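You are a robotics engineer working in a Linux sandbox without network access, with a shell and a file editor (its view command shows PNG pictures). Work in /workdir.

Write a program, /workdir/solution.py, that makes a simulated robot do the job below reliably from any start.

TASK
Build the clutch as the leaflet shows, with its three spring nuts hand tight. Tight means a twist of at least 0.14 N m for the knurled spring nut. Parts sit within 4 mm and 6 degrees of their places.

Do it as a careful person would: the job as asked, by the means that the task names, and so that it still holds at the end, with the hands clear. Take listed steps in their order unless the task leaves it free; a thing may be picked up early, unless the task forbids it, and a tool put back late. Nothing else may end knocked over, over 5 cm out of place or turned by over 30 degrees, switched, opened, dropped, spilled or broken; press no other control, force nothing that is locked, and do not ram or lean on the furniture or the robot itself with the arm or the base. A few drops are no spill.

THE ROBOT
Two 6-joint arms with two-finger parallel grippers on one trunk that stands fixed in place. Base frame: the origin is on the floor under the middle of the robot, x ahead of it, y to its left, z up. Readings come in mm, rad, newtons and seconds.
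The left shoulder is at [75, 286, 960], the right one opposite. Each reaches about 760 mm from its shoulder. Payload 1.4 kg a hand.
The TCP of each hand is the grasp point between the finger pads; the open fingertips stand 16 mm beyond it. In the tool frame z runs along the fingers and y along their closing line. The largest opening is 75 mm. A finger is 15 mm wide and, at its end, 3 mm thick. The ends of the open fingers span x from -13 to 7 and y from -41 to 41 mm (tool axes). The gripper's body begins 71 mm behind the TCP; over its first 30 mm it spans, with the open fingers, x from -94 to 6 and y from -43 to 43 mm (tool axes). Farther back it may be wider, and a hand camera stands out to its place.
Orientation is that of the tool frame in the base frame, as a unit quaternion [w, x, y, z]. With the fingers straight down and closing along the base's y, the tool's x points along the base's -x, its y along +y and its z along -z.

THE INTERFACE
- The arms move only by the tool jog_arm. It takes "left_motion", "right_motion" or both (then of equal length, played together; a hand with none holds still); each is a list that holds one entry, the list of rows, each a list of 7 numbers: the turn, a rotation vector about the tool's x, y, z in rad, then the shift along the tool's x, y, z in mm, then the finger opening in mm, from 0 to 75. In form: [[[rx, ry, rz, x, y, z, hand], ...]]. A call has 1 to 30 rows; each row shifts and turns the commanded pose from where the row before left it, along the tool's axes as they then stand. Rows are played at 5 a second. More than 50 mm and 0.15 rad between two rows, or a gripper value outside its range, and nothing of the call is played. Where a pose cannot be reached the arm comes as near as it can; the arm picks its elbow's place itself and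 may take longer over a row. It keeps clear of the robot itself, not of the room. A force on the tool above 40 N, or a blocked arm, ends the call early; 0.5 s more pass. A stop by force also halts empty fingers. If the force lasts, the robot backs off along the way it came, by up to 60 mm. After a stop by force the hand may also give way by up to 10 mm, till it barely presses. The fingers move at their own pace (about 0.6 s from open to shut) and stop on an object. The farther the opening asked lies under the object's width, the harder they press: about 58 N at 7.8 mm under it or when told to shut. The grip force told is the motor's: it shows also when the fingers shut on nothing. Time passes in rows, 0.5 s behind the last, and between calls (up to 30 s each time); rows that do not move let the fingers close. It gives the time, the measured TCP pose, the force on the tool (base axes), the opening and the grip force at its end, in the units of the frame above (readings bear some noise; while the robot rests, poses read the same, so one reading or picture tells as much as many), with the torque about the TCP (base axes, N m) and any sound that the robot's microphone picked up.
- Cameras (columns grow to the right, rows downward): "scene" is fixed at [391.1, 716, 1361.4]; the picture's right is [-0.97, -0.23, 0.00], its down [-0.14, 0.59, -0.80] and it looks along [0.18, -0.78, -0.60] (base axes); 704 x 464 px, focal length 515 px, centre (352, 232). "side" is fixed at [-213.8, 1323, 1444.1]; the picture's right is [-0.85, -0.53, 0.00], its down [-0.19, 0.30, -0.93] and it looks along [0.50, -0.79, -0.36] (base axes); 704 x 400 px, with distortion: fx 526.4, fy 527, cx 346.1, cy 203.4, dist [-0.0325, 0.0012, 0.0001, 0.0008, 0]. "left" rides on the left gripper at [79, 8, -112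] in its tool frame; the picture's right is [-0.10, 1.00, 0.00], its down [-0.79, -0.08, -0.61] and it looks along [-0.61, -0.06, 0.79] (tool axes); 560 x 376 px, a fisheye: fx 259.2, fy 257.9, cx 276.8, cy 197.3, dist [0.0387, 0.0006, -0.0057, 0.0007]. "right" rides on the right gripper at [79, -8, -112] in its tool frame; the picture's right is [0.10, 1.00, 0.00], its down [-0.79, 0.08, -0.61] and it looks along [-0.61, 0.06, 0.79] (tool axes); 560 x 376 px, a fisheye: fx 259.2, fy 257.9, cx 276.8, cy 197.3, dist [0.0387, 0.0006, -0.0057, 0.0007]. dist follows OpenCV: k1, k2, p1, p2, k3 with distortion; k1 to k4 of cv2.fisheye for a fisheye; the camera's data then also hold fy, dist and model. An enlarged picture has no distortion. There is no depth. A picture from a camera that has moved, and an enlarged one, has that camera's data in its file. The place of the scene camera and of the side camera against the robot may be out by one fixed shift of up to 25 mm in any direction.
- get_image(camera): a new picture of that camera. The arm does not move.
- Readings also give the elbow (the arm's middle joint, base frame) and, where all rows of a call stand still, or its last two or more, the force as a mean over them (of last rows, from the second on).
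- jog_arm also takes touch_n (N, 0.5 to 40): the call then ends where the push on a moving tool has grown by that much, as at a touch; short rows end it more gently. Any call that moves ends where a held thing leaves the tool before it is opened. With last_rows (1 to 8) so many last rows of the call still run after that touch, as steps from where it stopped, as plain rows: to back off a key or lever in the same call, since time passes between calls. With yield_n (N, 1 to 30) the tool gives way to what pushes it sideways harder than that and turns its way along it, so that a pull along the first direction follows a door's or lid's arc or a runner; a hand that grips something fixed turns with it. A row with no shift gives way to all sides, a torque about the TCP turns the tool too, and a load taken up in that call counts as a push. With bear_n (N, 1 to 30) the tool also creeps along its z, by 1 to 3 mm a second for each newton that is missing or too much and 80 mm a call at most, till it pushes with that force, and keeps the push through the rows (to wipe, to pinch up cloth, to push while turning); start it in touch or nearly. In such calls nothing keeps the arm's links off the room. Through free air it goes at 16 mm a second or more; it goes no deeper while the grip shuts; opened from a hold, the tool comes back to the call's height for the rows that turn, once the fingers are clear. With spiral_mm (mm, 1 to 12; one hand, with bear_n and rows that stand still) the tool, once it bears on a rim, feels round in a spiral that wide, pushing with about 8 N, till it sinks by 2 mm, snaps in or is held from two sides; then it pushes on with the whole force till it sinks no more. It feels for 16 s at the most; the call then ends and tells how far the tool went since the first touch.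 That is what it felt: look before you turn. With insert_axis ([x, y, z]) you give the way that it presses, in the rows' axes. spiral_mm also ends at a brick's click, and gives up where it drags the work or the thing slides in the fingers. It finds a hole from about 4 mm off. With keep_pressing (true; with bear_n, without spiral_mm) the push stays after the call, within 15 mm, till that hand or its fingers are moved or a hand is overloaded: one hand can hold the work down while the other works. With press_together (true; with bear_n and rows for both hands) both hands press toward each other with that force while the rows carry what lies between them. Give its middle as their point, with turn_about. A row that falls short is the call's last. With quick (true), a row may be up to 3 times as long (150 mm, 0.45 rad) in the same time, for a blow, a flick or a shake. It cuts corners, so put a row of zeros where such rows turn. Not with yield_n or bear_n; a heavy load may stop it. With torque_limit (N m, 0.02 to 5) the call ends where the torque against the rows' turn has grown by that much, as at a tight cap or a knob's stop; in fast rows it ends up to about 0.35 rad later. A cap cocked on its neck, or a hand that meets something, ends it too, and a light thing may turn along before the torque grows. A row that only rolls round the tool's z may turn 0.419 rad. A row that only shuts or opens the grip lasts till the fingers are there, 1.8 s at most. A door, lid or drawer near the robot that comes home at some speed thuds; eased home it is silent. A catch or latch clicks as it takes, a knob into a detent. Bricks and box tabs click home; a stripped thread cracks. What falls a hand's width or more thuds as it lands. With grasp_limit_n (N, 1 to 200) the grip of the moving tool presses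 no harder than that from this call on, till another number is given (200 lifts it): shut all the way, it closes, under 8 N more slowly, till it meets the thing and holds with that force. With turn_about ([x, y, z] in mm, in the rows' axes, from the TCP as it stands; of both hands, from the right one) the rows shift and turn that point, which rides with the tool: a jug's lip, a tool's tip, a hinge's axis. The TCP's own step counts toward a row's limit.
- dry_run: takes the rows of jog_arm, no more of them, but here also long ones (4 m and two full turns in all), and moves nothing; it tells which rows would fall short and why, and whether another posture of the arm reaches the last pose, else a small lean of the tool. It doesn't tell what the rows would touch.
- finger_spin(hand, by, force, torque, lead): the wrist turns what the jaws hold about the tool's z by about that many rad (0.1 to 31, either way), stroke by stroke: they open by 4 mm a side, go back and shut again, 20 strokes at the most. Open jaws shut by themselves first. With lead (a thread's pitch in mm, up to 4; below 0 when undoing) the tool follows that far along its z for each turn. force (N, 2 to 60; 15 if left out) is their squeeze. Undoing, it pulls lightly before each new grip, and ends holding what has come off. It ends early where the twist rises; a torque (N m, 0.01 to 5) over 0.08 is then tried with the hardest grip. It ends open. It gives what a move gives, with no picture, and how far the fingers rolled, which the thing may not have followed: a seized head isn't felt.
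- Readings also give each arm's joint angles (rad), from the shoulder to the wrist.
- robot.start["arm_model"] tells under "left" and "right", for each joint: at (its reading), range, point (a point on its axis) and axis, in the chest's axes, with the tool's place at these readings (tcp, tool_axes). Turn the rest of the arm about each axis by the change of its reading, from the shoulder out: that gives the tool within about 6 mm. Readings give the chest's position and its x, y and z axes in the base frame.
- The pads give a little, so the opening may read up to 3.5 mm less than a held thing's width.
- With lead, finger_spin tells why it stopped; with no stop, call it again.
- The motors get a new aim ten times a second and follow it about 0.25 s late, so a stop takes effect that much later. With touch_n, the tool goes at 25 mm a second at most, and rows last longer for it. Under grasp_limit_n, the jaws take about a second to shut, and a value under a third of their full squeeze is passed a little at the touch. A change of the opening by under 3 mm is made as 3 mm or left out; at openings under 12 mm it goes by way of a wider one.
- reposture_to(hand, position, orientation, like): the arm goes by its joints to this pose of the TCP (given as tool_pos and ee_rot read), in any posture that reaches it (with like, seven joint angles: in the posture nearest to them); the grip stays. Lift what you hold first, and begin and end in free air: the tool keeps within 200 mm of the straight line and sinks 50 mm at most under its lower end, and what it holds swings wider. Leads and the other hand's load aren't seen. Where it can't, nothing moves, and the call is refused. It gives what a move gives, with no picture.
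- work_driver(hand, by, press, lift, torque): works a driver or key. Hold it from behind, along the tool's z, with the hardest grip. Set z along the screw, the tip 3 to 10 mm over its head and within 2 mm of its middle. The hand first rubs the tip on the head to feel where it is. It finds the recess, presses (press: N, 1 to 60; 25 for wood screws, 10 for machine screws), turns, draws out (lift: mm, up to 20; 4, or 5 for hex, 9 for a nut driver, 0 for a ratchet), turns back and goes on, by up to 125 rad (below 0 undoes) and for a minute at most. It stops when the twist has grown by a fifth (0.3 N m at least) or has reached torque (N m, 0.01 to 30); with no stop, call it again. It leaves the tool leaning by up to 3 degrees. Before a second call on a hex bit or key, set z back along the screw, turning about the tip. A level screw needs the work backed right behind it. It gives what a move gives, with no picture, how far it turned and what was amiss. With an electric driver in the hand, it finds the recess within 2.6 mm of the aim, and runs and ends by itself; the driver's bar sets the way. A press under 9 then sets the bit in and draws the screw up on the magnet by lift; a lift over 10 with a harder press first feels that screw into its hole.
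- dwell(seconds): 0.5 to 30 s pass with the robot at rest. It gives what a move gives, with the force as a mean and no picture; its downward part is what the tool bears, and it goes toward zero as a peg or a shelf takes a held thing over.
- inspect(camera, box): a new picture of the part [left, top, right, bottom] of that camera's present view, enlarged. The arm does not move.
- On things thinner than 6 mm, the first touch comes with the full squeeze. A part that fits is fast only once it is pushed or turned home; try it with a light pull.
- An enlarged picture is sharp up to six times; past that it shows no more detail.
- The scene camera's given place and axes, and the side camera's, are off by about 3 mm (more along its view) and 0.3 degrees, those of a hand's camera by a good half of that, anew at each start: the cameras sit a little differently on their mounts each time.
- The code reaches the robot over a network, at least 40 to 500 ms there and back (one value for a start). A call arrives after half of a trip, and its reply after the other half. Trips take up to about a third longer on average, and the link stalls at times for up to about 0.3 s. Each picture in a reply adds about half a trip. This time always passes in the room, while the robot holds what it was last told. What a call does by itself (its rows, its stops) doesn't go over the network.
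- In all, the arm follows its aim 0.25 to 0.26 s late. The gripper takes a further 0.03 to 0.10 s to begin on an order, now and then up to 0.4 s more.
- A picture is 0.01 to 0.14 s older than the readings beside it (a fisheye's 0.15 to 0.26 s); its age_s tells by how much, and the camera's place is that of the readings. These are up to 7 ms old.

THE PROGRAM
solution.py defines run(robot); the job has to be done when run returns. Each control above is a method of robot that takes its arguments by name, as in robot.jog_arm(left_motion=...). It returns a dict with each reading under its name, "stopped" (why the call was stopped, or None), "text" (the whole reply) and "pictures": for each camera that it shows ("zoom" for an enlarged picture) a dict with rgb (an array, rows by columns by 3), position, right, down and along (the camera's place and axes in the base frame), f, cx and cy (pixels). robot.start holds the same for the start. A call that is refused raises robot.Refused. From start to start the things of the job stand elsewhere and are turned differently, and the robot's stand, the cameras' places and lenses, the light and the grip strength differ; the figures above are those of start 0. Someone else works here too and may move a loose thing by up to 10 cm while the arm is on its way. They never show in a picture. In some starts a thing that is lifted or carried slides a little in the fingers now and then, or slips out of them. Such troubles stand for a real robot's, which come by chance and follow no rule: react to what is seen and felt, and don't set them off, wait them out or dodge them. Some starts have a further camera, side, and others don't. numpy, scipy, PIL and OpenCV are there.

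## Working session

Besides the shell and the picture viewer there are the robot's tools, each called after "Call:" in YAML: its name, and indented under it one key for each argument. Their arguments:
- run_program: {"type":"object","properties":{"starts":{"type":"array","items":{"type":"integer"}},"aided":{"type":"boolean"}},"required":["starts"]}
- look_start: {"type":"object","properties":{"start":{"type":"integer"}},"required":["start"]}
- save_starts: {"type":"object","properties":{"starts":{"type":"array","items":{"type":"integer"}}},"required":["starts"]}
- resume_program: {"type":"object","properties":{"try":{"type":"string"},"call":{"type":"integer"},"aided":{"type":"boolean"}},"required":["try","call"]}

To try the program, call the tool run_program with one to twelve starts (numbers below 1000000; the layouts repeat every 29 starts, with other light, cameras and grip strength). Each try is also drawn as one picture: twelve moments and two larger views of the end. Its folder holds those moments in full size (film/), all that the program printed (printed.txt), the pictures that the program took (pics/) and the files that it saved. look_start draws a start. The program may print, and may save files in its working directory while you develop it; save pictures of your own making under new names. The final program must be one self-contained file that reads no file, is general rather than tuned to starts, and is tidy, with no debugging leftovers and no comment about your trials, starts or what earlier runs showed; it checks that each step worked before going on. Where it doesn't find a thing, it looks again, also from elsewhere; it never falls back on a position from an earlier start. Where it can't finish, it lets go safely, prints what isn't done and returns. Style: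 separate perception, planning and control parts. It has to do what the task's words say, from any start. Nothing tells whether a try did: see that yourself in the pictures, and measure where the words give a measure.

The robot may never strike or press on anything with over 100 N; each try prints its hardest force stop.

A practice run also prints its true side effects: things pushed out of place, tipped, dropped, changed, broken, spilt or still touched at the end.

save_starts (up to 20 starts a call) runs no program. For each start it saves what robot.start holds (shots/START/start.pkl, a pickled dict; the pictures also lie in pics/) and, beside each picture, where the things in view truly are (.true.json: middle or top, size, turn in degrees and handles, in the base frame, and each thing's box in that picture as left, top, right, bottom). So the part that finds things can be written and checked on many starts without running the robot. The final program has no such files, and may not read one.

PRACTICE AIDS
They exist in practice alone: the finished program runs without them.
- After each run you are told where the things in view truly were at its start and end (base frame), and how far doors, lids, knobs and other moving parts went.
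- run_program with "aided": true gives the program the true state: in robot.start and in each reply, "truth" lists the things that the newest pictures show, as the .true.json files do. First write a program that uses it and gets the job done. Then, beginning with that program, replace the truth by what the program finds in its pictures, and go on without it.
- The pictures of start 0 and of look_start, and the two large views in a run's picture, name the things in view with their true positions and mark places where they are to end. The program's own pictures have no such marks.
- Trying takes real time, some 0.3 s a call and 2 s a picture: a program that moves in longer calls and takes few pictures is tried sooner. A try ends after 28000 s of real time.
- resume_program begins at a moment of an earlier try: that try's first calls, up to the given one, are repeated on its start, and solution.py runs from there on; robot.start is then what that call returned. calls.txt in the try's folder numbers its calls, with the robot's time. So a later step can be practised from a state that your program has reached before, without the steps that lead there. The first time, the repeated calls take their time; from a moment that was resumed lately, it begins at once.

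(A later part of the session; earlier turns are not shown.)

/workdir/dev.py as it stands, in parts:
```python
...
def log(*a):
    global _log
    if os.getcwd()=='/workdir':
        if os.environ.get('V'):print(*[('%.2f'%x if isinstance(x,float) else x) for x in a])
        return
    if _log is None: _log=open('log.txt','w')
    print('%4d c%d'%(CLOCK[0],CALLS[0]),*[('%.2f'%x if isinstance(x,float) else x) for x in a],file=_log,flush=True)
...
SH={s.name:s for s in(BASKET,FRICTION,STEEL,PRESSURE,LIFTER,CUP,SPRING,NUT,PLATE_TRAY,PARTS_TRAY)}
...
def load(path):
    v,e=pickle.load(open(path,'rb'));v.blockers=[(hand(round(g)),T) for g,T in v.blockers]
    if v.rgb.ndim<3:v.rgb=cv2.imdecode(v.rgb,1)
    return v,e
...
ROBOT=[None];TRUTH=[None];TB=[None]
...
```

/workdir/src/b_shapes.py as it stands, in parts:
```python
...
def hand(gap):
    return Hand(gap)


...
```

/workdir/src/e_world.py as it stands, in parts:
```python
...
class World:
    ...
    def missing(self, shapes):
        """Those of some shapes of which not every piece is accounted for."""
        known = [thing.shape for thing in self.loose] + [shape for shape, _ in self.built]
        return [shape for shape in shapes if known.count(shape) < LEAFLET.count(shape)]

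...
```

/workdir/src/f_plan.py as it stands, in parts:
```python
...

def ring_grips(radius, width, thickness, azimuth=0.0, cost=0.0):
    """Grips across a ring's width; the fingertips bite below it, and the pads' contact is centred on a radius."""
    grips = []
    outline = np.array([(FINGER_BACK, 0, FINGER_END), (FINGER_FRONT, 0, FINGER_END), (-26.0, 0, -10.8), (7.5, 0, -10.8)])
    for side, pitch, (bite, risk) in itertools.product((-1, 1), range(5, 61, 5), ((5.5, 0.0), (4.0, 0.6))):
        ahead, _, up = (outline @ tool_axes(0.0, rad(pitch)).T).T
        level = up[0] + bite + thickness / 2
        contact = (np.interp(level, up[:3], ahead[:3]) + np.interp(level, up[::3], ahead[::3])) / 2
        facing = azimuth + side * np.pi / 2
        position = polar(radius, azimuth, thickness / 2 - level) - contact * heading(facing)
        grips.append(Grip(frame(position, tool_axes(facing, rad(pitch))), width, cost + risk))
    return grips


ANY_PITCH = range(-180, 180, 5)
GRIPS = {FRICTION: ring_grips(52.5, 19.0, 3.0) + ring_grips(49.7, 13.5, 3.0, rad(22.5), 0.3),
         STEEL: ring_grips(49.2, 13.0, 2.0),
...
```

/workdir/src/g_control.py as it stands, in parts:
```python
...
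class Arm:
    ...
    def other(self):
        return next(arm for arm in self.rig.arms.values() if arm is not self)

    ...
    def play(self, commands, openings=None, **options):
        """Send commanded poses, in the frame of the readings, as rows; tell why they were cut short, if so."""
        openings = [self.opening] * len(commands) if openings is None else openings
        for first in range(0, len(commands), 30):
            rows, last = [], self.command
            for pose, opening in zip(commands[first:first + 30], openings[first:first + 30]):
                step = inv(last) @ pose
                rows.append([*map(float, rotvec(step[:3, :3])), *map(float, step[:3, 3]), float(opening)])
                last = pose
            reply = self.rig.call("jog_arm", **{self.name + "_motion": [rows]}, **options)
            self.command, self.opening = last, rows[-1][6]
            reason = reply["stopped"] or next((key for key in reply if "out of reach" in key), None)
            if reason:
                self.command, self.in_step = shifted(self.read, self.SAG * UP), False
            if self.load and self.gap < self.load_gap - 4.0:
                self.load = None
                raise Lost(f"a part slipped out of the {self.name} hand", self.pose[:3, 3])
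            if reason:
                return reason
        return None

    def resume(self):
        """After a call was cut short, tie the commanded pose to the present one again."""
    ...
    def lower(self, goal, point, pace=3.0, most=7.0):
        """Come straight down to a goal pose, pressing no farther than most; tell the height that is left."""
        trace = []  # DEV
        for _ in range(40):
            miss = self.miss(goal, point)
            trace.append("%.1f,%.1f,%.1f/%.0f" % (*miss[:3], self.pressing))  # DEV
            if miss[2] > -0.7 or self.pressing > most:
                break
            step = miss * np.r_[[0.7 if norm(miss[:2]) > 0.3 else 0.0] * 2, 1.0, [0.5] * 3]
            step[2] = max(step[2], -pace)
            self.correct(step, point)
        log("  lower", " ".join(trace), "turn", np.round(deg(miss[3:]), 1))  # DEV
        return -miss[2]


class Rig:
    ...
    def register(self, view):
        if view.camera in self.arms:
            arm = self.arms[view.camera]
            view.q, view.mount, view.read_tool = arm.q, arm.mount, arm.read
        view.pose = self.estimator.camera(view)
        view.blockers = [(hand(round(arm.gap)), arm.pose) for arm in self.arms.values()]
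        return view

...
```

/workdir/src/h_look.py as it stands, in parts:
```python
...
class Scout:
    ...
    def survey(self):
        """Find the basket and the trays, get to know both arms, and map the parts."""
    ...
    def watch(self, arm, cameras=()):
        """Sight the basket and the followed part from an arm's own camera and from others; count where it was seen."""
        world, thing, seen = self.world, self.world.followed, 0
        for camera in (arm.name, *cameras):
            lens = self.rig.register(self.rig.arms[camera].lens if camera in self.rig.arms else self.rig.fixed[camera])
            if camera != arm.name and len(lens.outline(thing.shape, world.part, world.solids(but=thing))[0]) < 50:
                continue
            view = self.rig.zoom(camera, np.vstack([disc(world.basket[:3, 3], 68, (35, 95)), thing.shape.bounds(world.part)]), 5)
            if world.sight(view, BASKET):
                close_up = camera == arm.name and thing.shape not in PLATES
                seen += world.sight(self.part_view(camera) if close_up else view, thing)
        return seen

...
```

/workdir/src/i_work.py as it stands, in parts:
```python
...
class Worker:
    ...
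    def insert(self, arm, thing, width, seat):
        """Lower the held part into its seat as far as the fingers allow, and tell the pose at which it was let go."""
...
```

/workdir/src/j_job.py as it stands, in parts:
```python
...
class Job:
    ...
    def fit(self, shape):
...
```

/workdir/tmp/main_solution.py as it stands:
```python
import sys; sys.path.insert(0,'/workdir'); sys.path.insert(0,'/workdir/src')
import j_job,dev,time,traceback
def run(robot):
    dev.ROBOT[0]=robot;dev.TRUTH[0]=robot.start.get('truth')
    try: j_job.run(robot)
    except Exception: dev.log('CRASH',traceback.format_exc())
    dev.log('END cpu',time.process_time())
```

```bash
cd /workdir && cat src/i_work.py src/j_job.py; cat dev.py; cat L
```

```text
from h_look import *


# ======================================================================================
# CONTROL 3: picking, placing and turning
# ======================================================================================
PAD = np.array([2.0, 0.0, 11.0])
SQUEEZE = {FRICTION: 40.0, STEEL: 40.0, PRESSURE: 50.0, LIFTER: 30.0, CUP: 30.0, SPRING: 25.0, NUT: 30.0}
RUNNING_SQUEEZE, TIGHTENING_SQUEEZE, TIGHT_TWIST = 14.0, 45.0, 0.22
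# For each part: the height at which it first meets the clutch, and how well (mm, degrees) it is lined up there.
ENTRIES = {FRICTION: (WALL_TOP, 0.45, 0.6), STEEL: (WALL_TOP, 0.45, 0.8), LIFTER: (BOSS_TOP, 0.5, 1.5),
           PRESSURE: (HUB_TOP, 0.5, 0.6), CUP: (STUD_TOP, 0.5, 1.2), SPRING: (CUP_SEAT + CUP.height, 0.6, 1.2),
           NUT: (STUD_TOP, 0.4, 0.8)}


class Worker:
    def __init__(self, rig, world, scout, planner):
        self.rig, self.world, self.scout, self.planner = rig, world, scout, planner
        self.estimator = rig.estimator

    def approach(self, arm, thing, tool, opening, look):
        """Bring the open fingers down around the followed thing, looking at it on the way; tool is the planned pose."""
        world, planned = self.world, thing.pose

        def goal(height=0.0):
            return shifted(thing.shape.untwisted(world.part, planned) @ inv(planned) @ tool, height * UP)
        tips = lowest(tool, hand(round(opening)).corners[:2].reshape(-1, 3))
        above = 7.0 + (thing.shape.bounds(planned)[:, 2].max() - tips if thing.shape is not PRESSURE else 11.0)
        arm.travel(goal(above + 40), opening)
        seen = look()
        arm.shift(arm.miss(goal(above + 2), PAD))
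        arm.hang = arm.read[2, 3] - arm.command[2, 3]
        if not (look() or seen):
            raise Lost(f"the {thing.shape.name} is no longer where it was", thing.middle)
        arm.settle(goal(above), PAD, 1.0, 4.0, 1.0)
        arm.lower(goal(), PAD, 5.0)
        look()
        if not arm.settle(goal(), PAD, 1.0, 1.0, 1.2, tries=5) and norm(arm.miss(goal(), PAD)[:3]) > 2.5:
            raise Trouble(f"the fingers did not get around the {thing.shape.name}")

    def pick(self, move, thing):
        arm, world = move.arm, self.world
        way = max(thing.shape.ways_up(thing.pose), key=lambda pose: pose[:3, 2] @ move.pick.part[:3, 2])
        if way is not thing.pose:
            self.estimator.reference["part"] = self.estimator.reference["part"] @ inv(thing.pose) @ way
            thing.pose = world.part
        self.approach(arm, thing, move.pick.tool, move.pick.opening, lambda: world.sight(self.scout.part_view(arm.name), thing))
        tell("before grip", world, thing)  # DEV
        arm.set_opening(0.0, grasp_limit_n=SQUEEZE[thing.shape])
        log("grip", arm.gap, "expected", move.width)  # DEV
        if not -4.0 < arm.gap - move.width < 2.5:
            arm.set_opening(move.pick.opening)
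            raise Trouble(f"the grip on the {thing.shape.name} failed")
        self.estimator.hand_over(arm)
        self.estimator.loosen("part", world.slip([0.4, 1.2, 0.4], [2.0, 1.0, 2.0]))
        arm.load, arm.load_gap = thing.shape, arm.gap
        arm.shift(45 * UP, 6.0)
        if not world.sight(self.scout.part_view(arm.name, 14.0), thing):
            raise Trouble(f"the {thing.shape.name} does not sit well in the hand")
        log("in hand", fmt(offset(thing.shape.untwisted(self.estimator.local("part"), inv(move.pick.tool) @ thing.pose), inv(move.pick.tool) @ thing.pose)))  # DEV

    def aim(self, hold, wanted):
        """The tool pose that gives the held part a wanted pose, and the part's foot in the tool's frame."""
        held = self.world.followed.shape.untwisted(self.estimator.local("part"), inv(hold.tool) @ hold.part)
        return wanted @ inv(held), held[:3, 3]

    def let_go(self, arm, opening):
        """Open the fingers and rise clear; the part stays on the map where it was."""
        self.estimator.hand_over(None)
        arm.load = None
        arm.set_opening(opening)
        arm.shift((30 + max(arm.pressing, 0)) * UP, 5.0)

    def put_down(self, arm, thing, width, rest):
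        """Set the held thing down at a resting pose on the bench."""
        hold = self.planner.placing(arm, thing, width, rest=rest)
        if hold is None:
            raise Trouble(f"the {thing.shape.name} cannot be put down as it sits in the hand")
        arm.travel(self.aim(hold, shifted(hold.part, 20 * UP))[0])
        self.scout.sight_fixtures(arm, rest[:3, 3])
        self.world.sight(self.scout.part_view(arm.name), thing)
        arm.settle(*self.aim(hold, shifted(hold.part, 10 * UP)), 2.0, 4.0, 1.2)
        arm.lower(*self.aim(hold, shifted(hold.part, -0.7 * UP)), most=4.0)
        self.let_go(arm, hold.opening)
        self.world.unfollow()
        thing.pose = shifted(rest, 0.0) if tilt_of(rest) < 0.1 and not thing.shape.period else thing.pose
        tell("put down", self.world, thing)  # DEV

    def line_up(self, arm, hold, wanted, cameras):
        """Hold the part at a pose in the basket's frame, as pictures taken at rest confirm."""
        _, across, turn_deg = ENTRIES[self.world.followed.shape]
        for _ in range(5):
            arm.settle(*self.aim(hold, self.world.basket @ wanted), across, 2.5, turn_deg)
            if not self.scout.watch(arm, cameras):
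                raise Trouble("the part in the hand cannot be seen")
            miss = arm.miss(*self.aim(hold, self.world.basket @ wanted))
            log("  lined", fmt(miss))  # DEV
            if norm(miss[:2]) < across + 0.15 and norm(miss[3:]) < rad(1.3 * turn_deg):
                return
            cameras = ()

    def insert(self, arm, thing, width, seat):
        """Lower the held part into its seat as far as the fingers allow, and tell the pose at which it was let go."""
        world, shape = self.world, thing.shape
        hold = self.planner.placing(arm, thing, width, seat=seat)
        if hold is None:
            raise Trouble(f"the {shape.name} cannot be seated as it sits in the hand")
        release, entry = inv(world.basket) @ hold.part, ENTRIES[shape][0]
        log("placing", fpose(release), "pitch %.0f" % deg(np.arccos(-hold.tool[2, 2])), "cost", hold.cost)  # DEV

        def at(height, aside=(0.0, 0.0)):
            return frame([*(release[:2, 3] + aside), height], release[:3, :3])
        high = self.aim(hold, world.basket @ at(STUD_TOP + 10))[0]
        self.scout.post_witness(arm, [shifted(high, 60 * UP), hold.tool])
        arm.travel(high)
        self.scout.watch(arm, (arm.other.name, *self.rig.fixed))
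        hover = max(entry + 5.0, release[2, 3])
        if hover < STUD_TOP:
            arm.settle(*self.aim(hold, world.basket @ at(STUD_TOP + 8)), 1.0, 4.0, 1.2)
            arm.lower(*self.aim(hold, world.basket @ at(hover + 1.0)), 7.0)
        outward = apply(frame(R=world.basket[:3, :3].T), unit(hold.tool[:3, 1] @ skew(UP)))[:2]
        for aside in (0.0, 0.0, 1.0, -1.0, 2.0, -2.0):
            self.line_up(arm, hold, at(hover, aside * outward), (arm.other.name,))
            left = arm.lower(*self.aim(hold, world.basket @ at(release[2, 3] - (shape is NUT), aside * outward)))
            tell("lowered", world, thing)  # DEV
            if release[2, 3] + left < max(entry - 1.5, release[2, 3] + 2.0) + (shape is NUT) and (shape is not CUP or left < 6):
                break
            log("BLOCKED", left)  # DEV
            arm.shift((hover - release[2, 3] - left + arm.pressing + 14) * UP, 5.0)
            self.estimator.loosen("part", world.slip(0.7, 2.0))
        else:
            raise Trouble(f"the {shape.name} does not go in")
        if shape is NUT:
            arm.play(self.turn_commands(arm, world.part[:3, 3], rad(-40), rad(5)))
        else:
            world.sight(self.scout.part_view(arm.name), thing)
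        release = inv(world.basket) @ world.part
        log("release", fpose(release))  # DEV
        self.let_go(arm, hold.opening)
        return release

    @staticmethod
    def turn_commands(arm, axis_point, angle, step):
        """Commands that turn the tool about the vertical through a point, and follow a thread of 1 mm."""
        start, lag = arm.pose, offset(arm.command, arm.read)
        count = int(np.ceil(abs(angle) / step))
        turns = angle * np.arange(1, count + 1) / count
        return [nudged(arm.reading_for(shifted(turned(start, a * UP, axis_point), a / (2 * np.pi) * UP)), lag) for a in turns]

    def reach_nut(self, nut):
        """Bring open fingers around a nut on its stud, at the start of a stroke; tell the arm, the grip and the stroke."""
        arm, grip, stroke = self.planner.strokes(nut)
        if arm is None:
            raise Trouble("a nut is out of reach")
        log("strokes", arm.name, "pitch %.0f" % deg(np.arccos(-grip[2, 2])), "stroke %.0f" % deg(stroke))  # DEV
        nut.pose = frame(nut.pose[:3, 3])
        tool = nut.pose @ grip
        self.scout.post_witness(arm, [shifted(tool, 60 * UP), tool, turned(tool, -stroke * UP, nut.pose[:3, 3])])
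        self.world.loose.append(nut)
        self.estimator.track("part", nut.pose, spread([0.5, 0.5, 1.5], [0.5, 0.5, 0.1]))
        self.world.followed = nut
        self.approach(arm, nut, tool, NUT_OPENING, lambda: self.scout.watch(arm))
        return arm, grip, stroke

    def run_down(self, nut):
        """Turn a nut down its stud with a light grip, stroke by stroke, until it no longer sinks."""
        arm, grip, stroke = self.reach_nut(nut)
        foot, start = self.world.part[:3, 3], self.world.part[2, 3]
        turned_by = 0.0
        while turned_by < 2 * np.pi * (start - TABLE_Z - NUT_SEAT + 0.3):
            there = self.turn_commands(arm, foot, -stroke, 0.135)
            back = [shifted(pose, -stroke / (2 * np.pi) * UP * (i + 1) / len(there)) for i, pose in enumerate(there[-2::-1] + [arm.command])]
            commands = [arm.command] + there + there[-1:] * 2 + back + back[-1:]
            openings = [0.0] * (len(there) + 2) + [NUT_OPENING] * (len(back) + 2)
            if arm.play(commands, openings, grasp_limit_n=RUNNING_SQUEEZE):
                raise Trouble("a stroke on a nut was cut short")
            turned_by += stroke - rad(3)
            foot[2] = max(start - turned_by / (2 * np.pi), TABLE_Z + NUT_SEAT)
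            log("  stroke", "%.0f" % deg(turned_by), fmt(arm.miss(frame(foot) @ grip, PAD)))  # DEV
            arm.settle(frame(foot) @ grip, PAD, 1.5, 2.0, 2.5, tries=3)
        self.world.followed.pose = frame(foot)
        tell("run down", self.world, nut)  # DEV
        return arm, frame(foot) @ grip, stroke

    def tighten(self, arm, tool, foot, stroke):
        """Turn with a hard grip until the twist stops the hand twice in a row; tell if it did."""
        stops = 0
        for _ in range(14):
            arm.settle(tool, PAD, 1.0, 1.5, 2.5, tries=4)
            arm.set_opening(0.0, grasp_limit_n=TIGHTENING_SQUEEZE)
            start = arm.pose
            reason = arm.play(self.turn_commands(arm, foot, -min(stroke, rad(59)), rad(2)), torque_limit=TIGHT_TWIST)
            log("  tighten", reason, "turned %.1f" % deg(offset(arm.pose, start)[5]), "gap", arm.gap)  # DEV
            stops = stops + 1 if reason and "torque" in reason else 0
            arm.set_opening(NUT_OPENING)
            if stops == 2:
                return True
            arm.play(self.turn_commands(arm, foot, offset(tool, arm.pose)[5], 0.1))
        return False
from i_work import *


# ======================================================================================
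# THE JOB
# ======================================================================================
class Job:
    def __init__(self, robot):
        self.rig = Rig(robot)
        self.world = World(self.rig.estimator)
        self.scout = Scout(self.rig, self.world)
        self.planner = Planner(self.rig.arms.values(), self.world)
        self.worker = Worker(self.rig, self.world, self.scout, self.planner)

    def choose(self, shape, near):
        """The handiest loose part of a shape; the bench is searched if one is missing."""
        world = self.world
        if near is not None or not any(thing.shape is shape for thing in world.loose):
            self.scout.search([shape], near, rounds=1 if any(thing.shape is shape for thing in world.loose) else 3)
        things = [thing for thing in world.loose if thing.shape is shape]
        if not things:
            raise Trouble(f"no {shape.name} was found")
        return min(things, key=lambda thing: (thing.failures, world.rest_height(thing) is None, -thing.middle[1]))

    def guesses(self, shape, seat, release):
        """Poses that a part may have after it was let go: in its seat, stuck at the entry, or jammed askew."""
        home = frame(seat[:3, 3], rot_z(yaw_of(release)))
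        stuck = shifted(home, (min(ENTRIES[shape][0], release[2, 3]) - seat[2, 3]) * UP)
        poses = [home, stuck]
        if shape in PLATES:
            rise = stuck[2, 3] - home[2, 3]
            poses += [turned(shifted(home, rise / 2 * UP), rise / 115 * heading(a)) for a in np.arange(6) * np.pi / 3]
        if shape is SPRING:
            poses += [home @ frame(R=rot_z(a)) for a in rad([120, -120])]
        return poses

    def try_part(self, thing, seat):
        """Move a part once; tell whether that seated it."""
        world, shape = self.world, thing.shape
        self.scout.study(thing)
        move, rest = self.planner.next_move(thing, seat)
        if move is None:
            raise Trouble(f"the {shape.name} cannot be gripped")
        log("MOVE", shape.name, fpose(thing.pose), move.arm.name, "cost", move.cost, "pitch %.0f" % deg(np.arccos(-move.pick.tool[2, 2])), "rest", rest is not None and fpose(rest))  # DEV
        self.worker.pick(move, thing)
        if rest is not None:
            self.worker.put_down(move.arm, thing, move.width, rest)
            return False
        release = self.worker.insert(move.arm, thing, move.width, seat)
        pose = self.scout.find_seated(move.arm, thing, self.guesses(shape, seat, release))
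        tell("seated", world, thing, world.basket @ seat)  # DEV
        if pose is None or norm(pose[:2, 3] - seat[:2, 3]) > 3 or abs(pose[2, 3] - seat[2, 3]) > 2.2 or tilt_of(pose) > rad(4):
            log("NOT SEATED")  # DEV
            pose = frame(seat[:3, 3], rot_z(yaw_of(release)))
        if shape is NUT:
            thing.pose = world.basket @ frame([*seat[:2, 3], pose[2, 3]])
            arm, tool, stroke = self.worker.run_down(thing)
            tight = self.worker.tighten(arm, tool, thing.pose[:3, 3], stroke)
            log("TIGHT", tight)  # DEV
            arm.shift(40 * UP, 5.0)
            seat = frame([*seat[:2, 3], NUT_SEAT])
            pose = self.scout.find_seated(arm, thing, [seat, shifted(seat, 4 * UP)])
            tell("tight", world, thing, world.basket @ seat)  # DEV
        world.built.append((shape, frame([*pose[:2, 3], seat[2, 3]], rot_z(yaw_of(pose)))))
        return True

    def fit(self, shape):
        near = None
        for _ in range(8):
            thing = self.choose(shape, near)
            near = None
            try:
                if self.try_part(thing, self.planner.seat(shape)):
                    return
            except Trouble as trouble:
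                log("TROUBLE", trouble)  # DEV
                thing.failures += 1
                if isinstance(trouble, Lost):
                    self.world.forget(thing)
                    near = trouble.place
                if any(arm.load for arm in self.rig.arms.values()):
                    raise
        raise Trouble(f"the {shape.name} could not be fitted")

    def build(self):
        self.scout.survey()
        log("SURVEYED", "missing", [s.name for s in self.world.missing(set(LEAFLET))])  # DEV
        for shape in LEAFLET:
            self.fit(shape)
        for arm in self.rig.arms.values():
            arm.park()


def run(robot):
    try:
        Job(robot).build()
    except Trouble as trouble:
        log("GAVE UP", trouble)  # DEV
        print("Not done:", trouble)
"""development helpers (not part of the solution)"""
import sys,pickle,json,time,os
sys.path.insert(0,'/workdir/src')
from d_arm import *
cv2.setNumThreads(1)
np.set_printoptions(precision=2,suppress=True,linewidth=200)
_log=None;CLOCK=[0.0];CALLS=[0]
def log(*a):
    global _log
    if os.getcwd()=='/workdir':
        if os.environ.get('V'):print(*[('%.2f'%x if isinstance(x,float) else x) for x in a])
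        return
    if _log is None: _log=open('log.txt','w')
    print('%4d c%d'%(CLOCK[0],CALLS[0]),*[('%.2f'%x if isinstance(x,float) else x) for x in a],file=_log,flush=True)
def fmt(e): return '%s %s'%(np.round(e[:3],1),np.round(deg(e[3:]),1))
def fpose(T): return '%s tilt %.1f yaw %.1f'%(np.round(T[:3,3],1),deg(tilt_of(T)),deg(yaw_of(T)))
def draw(v,items,scale=1,blockers=(),gamma=.7):
    im=cv2.resize((255*(v.rgb[...,::-1]/255)**gamma).astype(np.uint8),None,fx=scale,fy=scale,interpolation=cv2.INTER_CUBIC)
    for k,(S,T) in enumerate(items):
        P,Tn=v.outline(S,T,list(blockers)+[x for j,x in enumerate(items) if j!=k])
        if not len(P):continue
        u,n=v.trace(P,Tn,T)
        for a,m in zip(u*scale-.5,n):
            t=np.array([m[1],-m[0]])*1.5;cv2.line(im,tuple(((a-t)*16).astype(int)),tuple(((a+t)*16).astype(int)),[(0,255,0),(255,0,255),(0,255,255),(255,255,0)][k%4],1,cv2.LINE_AA,4)
    return im
_n=[0]
def snap(name,v,items=(),**k):
    if os.getcwd()=='/workdir':return 0
    _n[0]+=1;os.makedirs('dbg',exist_ok=True);cv2.imwrite(f'dbg/{_n[0]:03d}_{name.replace(" ","_")}.jpg',draw(v,items,**k));return '#%d'%_n[0]
SH={s.name:s for s in(BASKET,FRICTION,STEEL,PRESSURE,LIFTER,CUP,SPRING,NUT,PLATE_TRAY,PARTS_TRAY)}
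def keep(name,v,**extra):
    os.makedirs('views',exist_ok=True);c=v.cache;v.cache={};b=v.blockers;v.blockers=[(s.gap,T) for s,T in b]
    rgb=v.rgb;v.rgb=cv2.imencode('.png',rgb)[1];pickle.dump((v,extra),open(f'views/{name}.pkl','wb'));v.cache=c;v.blockers=b;v.rgb=rgb
def load(path):
    v,e=pickle.load(open(path,'rb'));v.blockers=[(hand(round(g)),T) for g,T in v.blockers]
    if v.rgb.ndim<3:v.rgb=cv2.imdecode(v.rgb,1)
    return v,e
def truth_pose(t): return frame([*t['centre'][:2],t['foot_top_z'][0]],rot_z(rad(t['yaw'])))
_KNOWN={'clock','chest position','chest axes'}|{h+'_'+k for h in('left','right') for k in('tool_pos','ee_rot','wrist_force','wrist_torque','finger_gap','grasp_force','joint angles','elbow','mean force')}
def replied(tool,r):
    CALLS[0]+=1;CLOCK[0]=r.get('clock',CLOCK[0])
    if tool in('inspect','get_image'):return
    odd=[l for l in r['text'].split('\n') if l.split(':')[0] not in _KNOWN and 'joints allow' not in l and not l.startswith('truth')]
    if odd: log('!!',tool,' | '.join(odd)[:400])
ROBOT=[None];TRUTH=[None];TB=[None]
def tell(what,world,thing,pose=None):
    """compare the believed pose of a thing with the truth (aided runs only), in the basket's frame"""
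    r=ROBOT[0]
    if r is None or not r.start.get('truth'):return
    if TB[0] is None:TB[0]=truth_pose([t for t in r.start['truth'] if t['name']==BASKET.name][0])
    pose=pose if pose is not None else world.part if thing is world.followed else thing.pose
    mid=thing.shape.middle(pose)-world.basket[:3,3]+TB[0][:3,3]
    ts=[t for t in TRUTH[0] or [] if t['name']==thing.shape.name]
    if what!='before grip':ts=[t for t in r.get_image(camera='scene')['truth'] if t['name']==thing.shape.name]
    t=min(ts,key=lambda t:norm(t['centre']-mid),default=None)
    log('  TRUTH',what,t and (np.round(t['centre']-mid,1),'tilt',t['tilt'],'believed %.0f'%deg(tilt_of(pose)),'z',t['foot_top_z']))
_rep=replied
def replied(tool,r):
    if r.get('truth'):TRUTH[0]=r['truth']
    _rep(tool,r)
#!/bin/bash
# print the log of the last run(s)
d=$(ls -d /workdir/runs/* | tail -${1:-1} | head -1); echo $d; cat $d/log.txt
```

```bash
cd /workdir && python3 - <<'E'
import re
def sub(path,a,b,n=1):
    s=open(path).read(); assert a in s,(path,a); open(path,'w').write(s.replace(a,b,n))
sub('src/f_plan.py','ring_grips(52.5, 19.0, 3.0) + ring_grips(49.7, 13.5, 3.0, rad(22.5), 0.3)','ring_grips(49.7, 13.5, 3.0, rad(22.5))')
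sub('src/f_plan.py','def ring_grips(radius, width, thickness, azimuth=0.0, cost=0.0):','def ring_grips(radius, width, thickness, azimuth=0.0):')
sub('src/f_plan.py','width, cost + risk))','width, risk))')
sub('src/i_work.py','self.scout.watch(arm, (arm.other.name, *self.rig.fixed))','self.scout.watch(arm, (arm.other.name,))')
sub('src/h_look.py','lens = self.rig.register(self.rig.arms[camera].lens if camera in self.rig.arms else self.rig.fixed[camera])','lens = self.rig.register(self.rig.arms[camera].lens)')
sub('src/i_work.py','FRICTION: 40.0, STEEL: 40.0','FRICTION: 25.0, STEEL: 25.0')
sub('src/i_work.py','FRICTION: (WALL_TOP, 0.45, 0.6), STEEL: (WALL_TOP, 0.45, 0.8)','FRICTION: (WALL_TOP, 0.55, 0.6), STEEL: (WALL_TOP, 0.55, 0.8)')
sub('src/g_control.py','step[2] = max(step[2], -pace)','step[2] = max(step[2] + np.clip(self.pressing - 1.0, 0.0, -0.6 * step[2]), -pace)')
sub('src/g_control.py','''            if self.load and self.gap < self.load_gap - 4.0:''','''            if self.load and abs(self.gap - self.load_gap) > 0.8: log("  gap", self.load_gap, self.gap)  # DEV
            if self.load and self.gap < self.load_gap - 4.0:''')
sub('src/j_job.py','''        self.scout.survey()
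        log("SURVEYED", "missing", [s.name for s in self.world.missing(set(LEAFLET))])  # DEV
        for shape in LEAFLET:
            self.fit(shape)
''','''        self.scout.survey()
        log("SURVEYED", "missing", [s.name for s in self.world.missing(set(LEAFLET))])  # DEV
        self.assemble()

    def assemble(self):
        while len(self.world.built) < len(LEAFLET):
            checkpoint(self, len(self.world.built))  # DEV
            self.fit(LEAFLET[len(self.world.built)])
''')
sub('dev.py',"if what!='before grip':ts=","if what!='before grip':CALLS[0]+=1;ts=")
open('dev.py','a').write('''
class _P(pickle.Pickler):
    def persistent_id(s,o):
        if o is ROBOT[0]:return('robot',)
        if isinstance(o,Shape) and o.name in SH:return('shape',o.name)
        if isinstance(o,Hand):return('hand',o.gap)
class _U(pickle.Unpickler):
    def persistent_load(s,p): return ROBOT[0] if p[0]=='robot' else SH[p[1]] if p[0]=='shape' else hand(p[1])
def checkpoint(job,name):
    if os.getcwd()=='/workdir':return
    os.makedirs('cp',exist_ok=True)
    for v in [a.lens for a in job.rig.arms.values()]+list(job.rig.fixed.values()):v.cache={}
    _P(open(f'cp/{name}.pkl','wb')).dump((job,CALLS[0],CLOCK[0],TB[0]));log('CHECKPOINT',name)
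def restore(path):
    job,CALLS[0],CLOCK[0],TB[0]=_U(open(path,'rb')).load();return job
''')
open('tmp/main_solution.py','w').write('''import sys; sys.path.insert(0,'/workdir'); sys.path.insert(0,'/workdir/src')
import j_job,dev,time,traceback
def run(robot):
    dev.ROBOT[0]=robot;dev.TRUTH[0]=robot.start.get('truth')
    try:
        if 'arm_model' in robot.start: j_job.run(robot)
        else:
            job=dev.restore(open('/workdir/tmp/resume.txt').read().strip())
            dev.log('RESUMED',dev.CLOCK[0],robot.start['clock'])
            job.assemble()
    except Exception: dev.log('CRASH',traceback.format_exc())
    dev.log('END cpu',time.process_time())
''')
E
cp tmp/main_solution.py solution.py; cd src && python3 -c "
import sys; sys.path.insert(0,'/workdir')
import j_job"; cd ..; AZ=1 timeout 500 python3 tmp/plantest.py q 2 23 2>&1 | tail -12; tail -3 runs/023_start23/calls.txt; tail -2 runs/023_start23/log.txt | cut -c1-200; df -h /workdir | tail -1; du -sh runs/023_start23
```

```text
2 2s 
23 3s 
426 626.0 s inspect
427 626.5 s inspect
428 627.2 s inspect
 625 c420 GAVE UP no friction plate was found
 625 c420 END cpu 100.07
/dev/vda        252G  2.7G   79G   4% /
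191M	runs/023_start23
```

Call:
run_program:
  starts: [23,2]
  aided: true

```text
start 23: the program ran to its end; ended at 2032 s after 1160 calls; force stops 0; side effects: none; picture: runs/025_start23/film.png
truly, at the start (base frame, mm): clutch basket middle [502.0, -14.0, 786.0], turned -84.0 degrees; friction plate middle [456.0, 166.0, 760.0], turned -87.0 degrees; steel plate middle [449.0, 316.0, 759.0], turned -87.0 degrees; friction plate middle [599.0, 323.0, 760.0], turned -87.0 degrees; steel plate middle [606.0, 173.0, 759.0], turned -87.0 degrees; friction plate middle [620.0, -190.0, 760.0], turned -90.0 degrees; clutch lifter middle [489.0, -395.0, 759.0], turned 152.0 degrees; pressure plate middle [620.0, -340.0, 770.0], turned -90.0 degrees; spring cup middle [525.0, -176.0, 760.0], turned -94.0 degrees; clutch spring middle [483.0, -130.0, 765.0], turned -177.0 degrees; spring cup middle [417.0, -282.0, 760.0], turned -156.0 degrees; clutch spring middle [469.0, -334.0, 765.0], turned 91.0 degrees; spring cup middle [471.0, -286.0, 760.0], turned 108.0 degrees; clutch spring middle [520.0, -344.0, 765.0], turned -110.0 degrees; knurled spring nut middle [430.0, -165.0, 755.0], turned -90.0 degrees; knurled spring nut middle [471.0, -240.0, 755.0], turned 131.0 degrees
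truly, at the end (base frame, mm): clutch basket middle [502.0, -14.0, 786.0], turned -84.0 degrees; friction plate middle [503.0, -15.0, 783.0], turned -39.0 degrees; steel plate middle [502.0, -15.0, 786.0], turned -156.0 degrees; friction plate middle [502.0, -13.0, 794.0], turned -84.0 degrees; steel plate middle [501.0, -15.0, 791.0], turned -49.0 degrees; friction plate middle [502.0, -14.0, 788.0], turned -129.0 degrees; clutch lifter middle [502.0, -14.0, 794.0], turned -131.0 degrees; pressure plate middle [501.0, -15.0, 808.0], turned -84.0 degrees; spring cup middle [525.0, -11.0, 800.0], turned -80.0 degrees; clutch spring middle [525.0, -11.0, 806.0], turned -164.0 degrees; spring cup middle [488.0, 6.0, 800.0], turned -91.0 degrees; clutch spring middle [488.0, 6.0, 806.0], turned 136.0 degrees; spring cup middle [492.0, -36.0, 800.0], turned 143.0 degrees; clutch spring middle [492.0, -35.0, 806.0], turned -75.0 degrees; knurled spring nut middle [526.0, -12.0, 829.0], turned -21.0 degrees; knurled spring nut middle [488.0, 5.0, 829.0], turned 148.0 degrees

start 2: the program ran to its end; ended at 1940 s after 1136 calls; force stops 0; side effects: none; picture: runs/025_start2/film.png
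truly, at the start (base frame, mm): clutch basket middle [558.0, -1.0, 786.0], turned -74.0 degrees; friction plate middle [475.0, 190.0, 760.0], turned -89.0 degrees; steel plate middle [472.0, 340.0, 759.0], turned -89.0 degrees; friction plate middle [622.0, 343.0, 760.0], turned -89.0 degrees; steel plate middle [625.0, 193.0, 759.0], turned -89.0 degrees; friction plate middle [620.0, -190.0, 760.0], turned -90.0 degrees; clutch lifter middle [522.0, -347.0, 759.0], turned -39.0 degrees; pressure plate middle [620.0, -340.0, 770.0], turned -90.0 degrees; spring cup middle [414.0, -184.0, 760.0], turned -64.0 degrees; clutch spring middle [457.0, -175.0, 765.0], turned 125.0 degrees; spring cup middle [499.0, -215.0, 760.0], turned -157.0 degrees; clutch spring middle [433.0, -389.0, 765.0], turned 91.0 degrees; spring cup middle [533.0, -390.0, 760.0], turned 155.0 degrees; clutch spring middle [533.0, -278.0, 765.0], turned -80.0 degrees; knurled spring nut middle [416.0, -128.0, 755.0], turned 31.0 degrees; knurled spring nut middle [406.0, -355.0, 755.0], turned -61.0 degrees
truly, at the end (base frame, mm): clutch basket middle [558.0, -1.0, 786.0], turned -74.0 degrees; friction plate middle [557.0, -2.0, 788.0], turned -29.0 degrees; steel plate middle [556.0, -1.0, 786.0], turned 165.0 degrees; friction plate middle [558.0, -1.0, 783.0], turned -165.0 degrees; steel plate middle [557.0, -1.0, 791.0], turned -63.0 degrees; friction plate middle [558.0, -2.0, 793.0], turned -165.0 degrees; clutch lifter middle [558.0, -1.0, 794.0], turned 47.0 degrees; pressure plate middle [557.0, -1.0, 808.0], turned -75.0 degrees; spring cup middle [580.0, 6.0, 800.0], turned -58.0 degrees; clutch spring middle [580.0, 7.0, 806.0], turned 144.0 degrees; spring cup middle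 [540.0, 16.0, 800.0], turned -172.0 degrees; clutch spring middle [539.0, 15.0, 806.0], turned 127.0 degrees; spring cup middle [551.0, -24.0, 800.0], turned -161.0 degrees; clutch spring middle [552.0, -25.0, 806.0], turned -48.0 degrees; knurled spring nut middle [581.0, 5.0, 829.0], turned 76.0 degrees; knurled spring nut middle [552.0, -24.0, 829.0], turned -30.0 degrees
```

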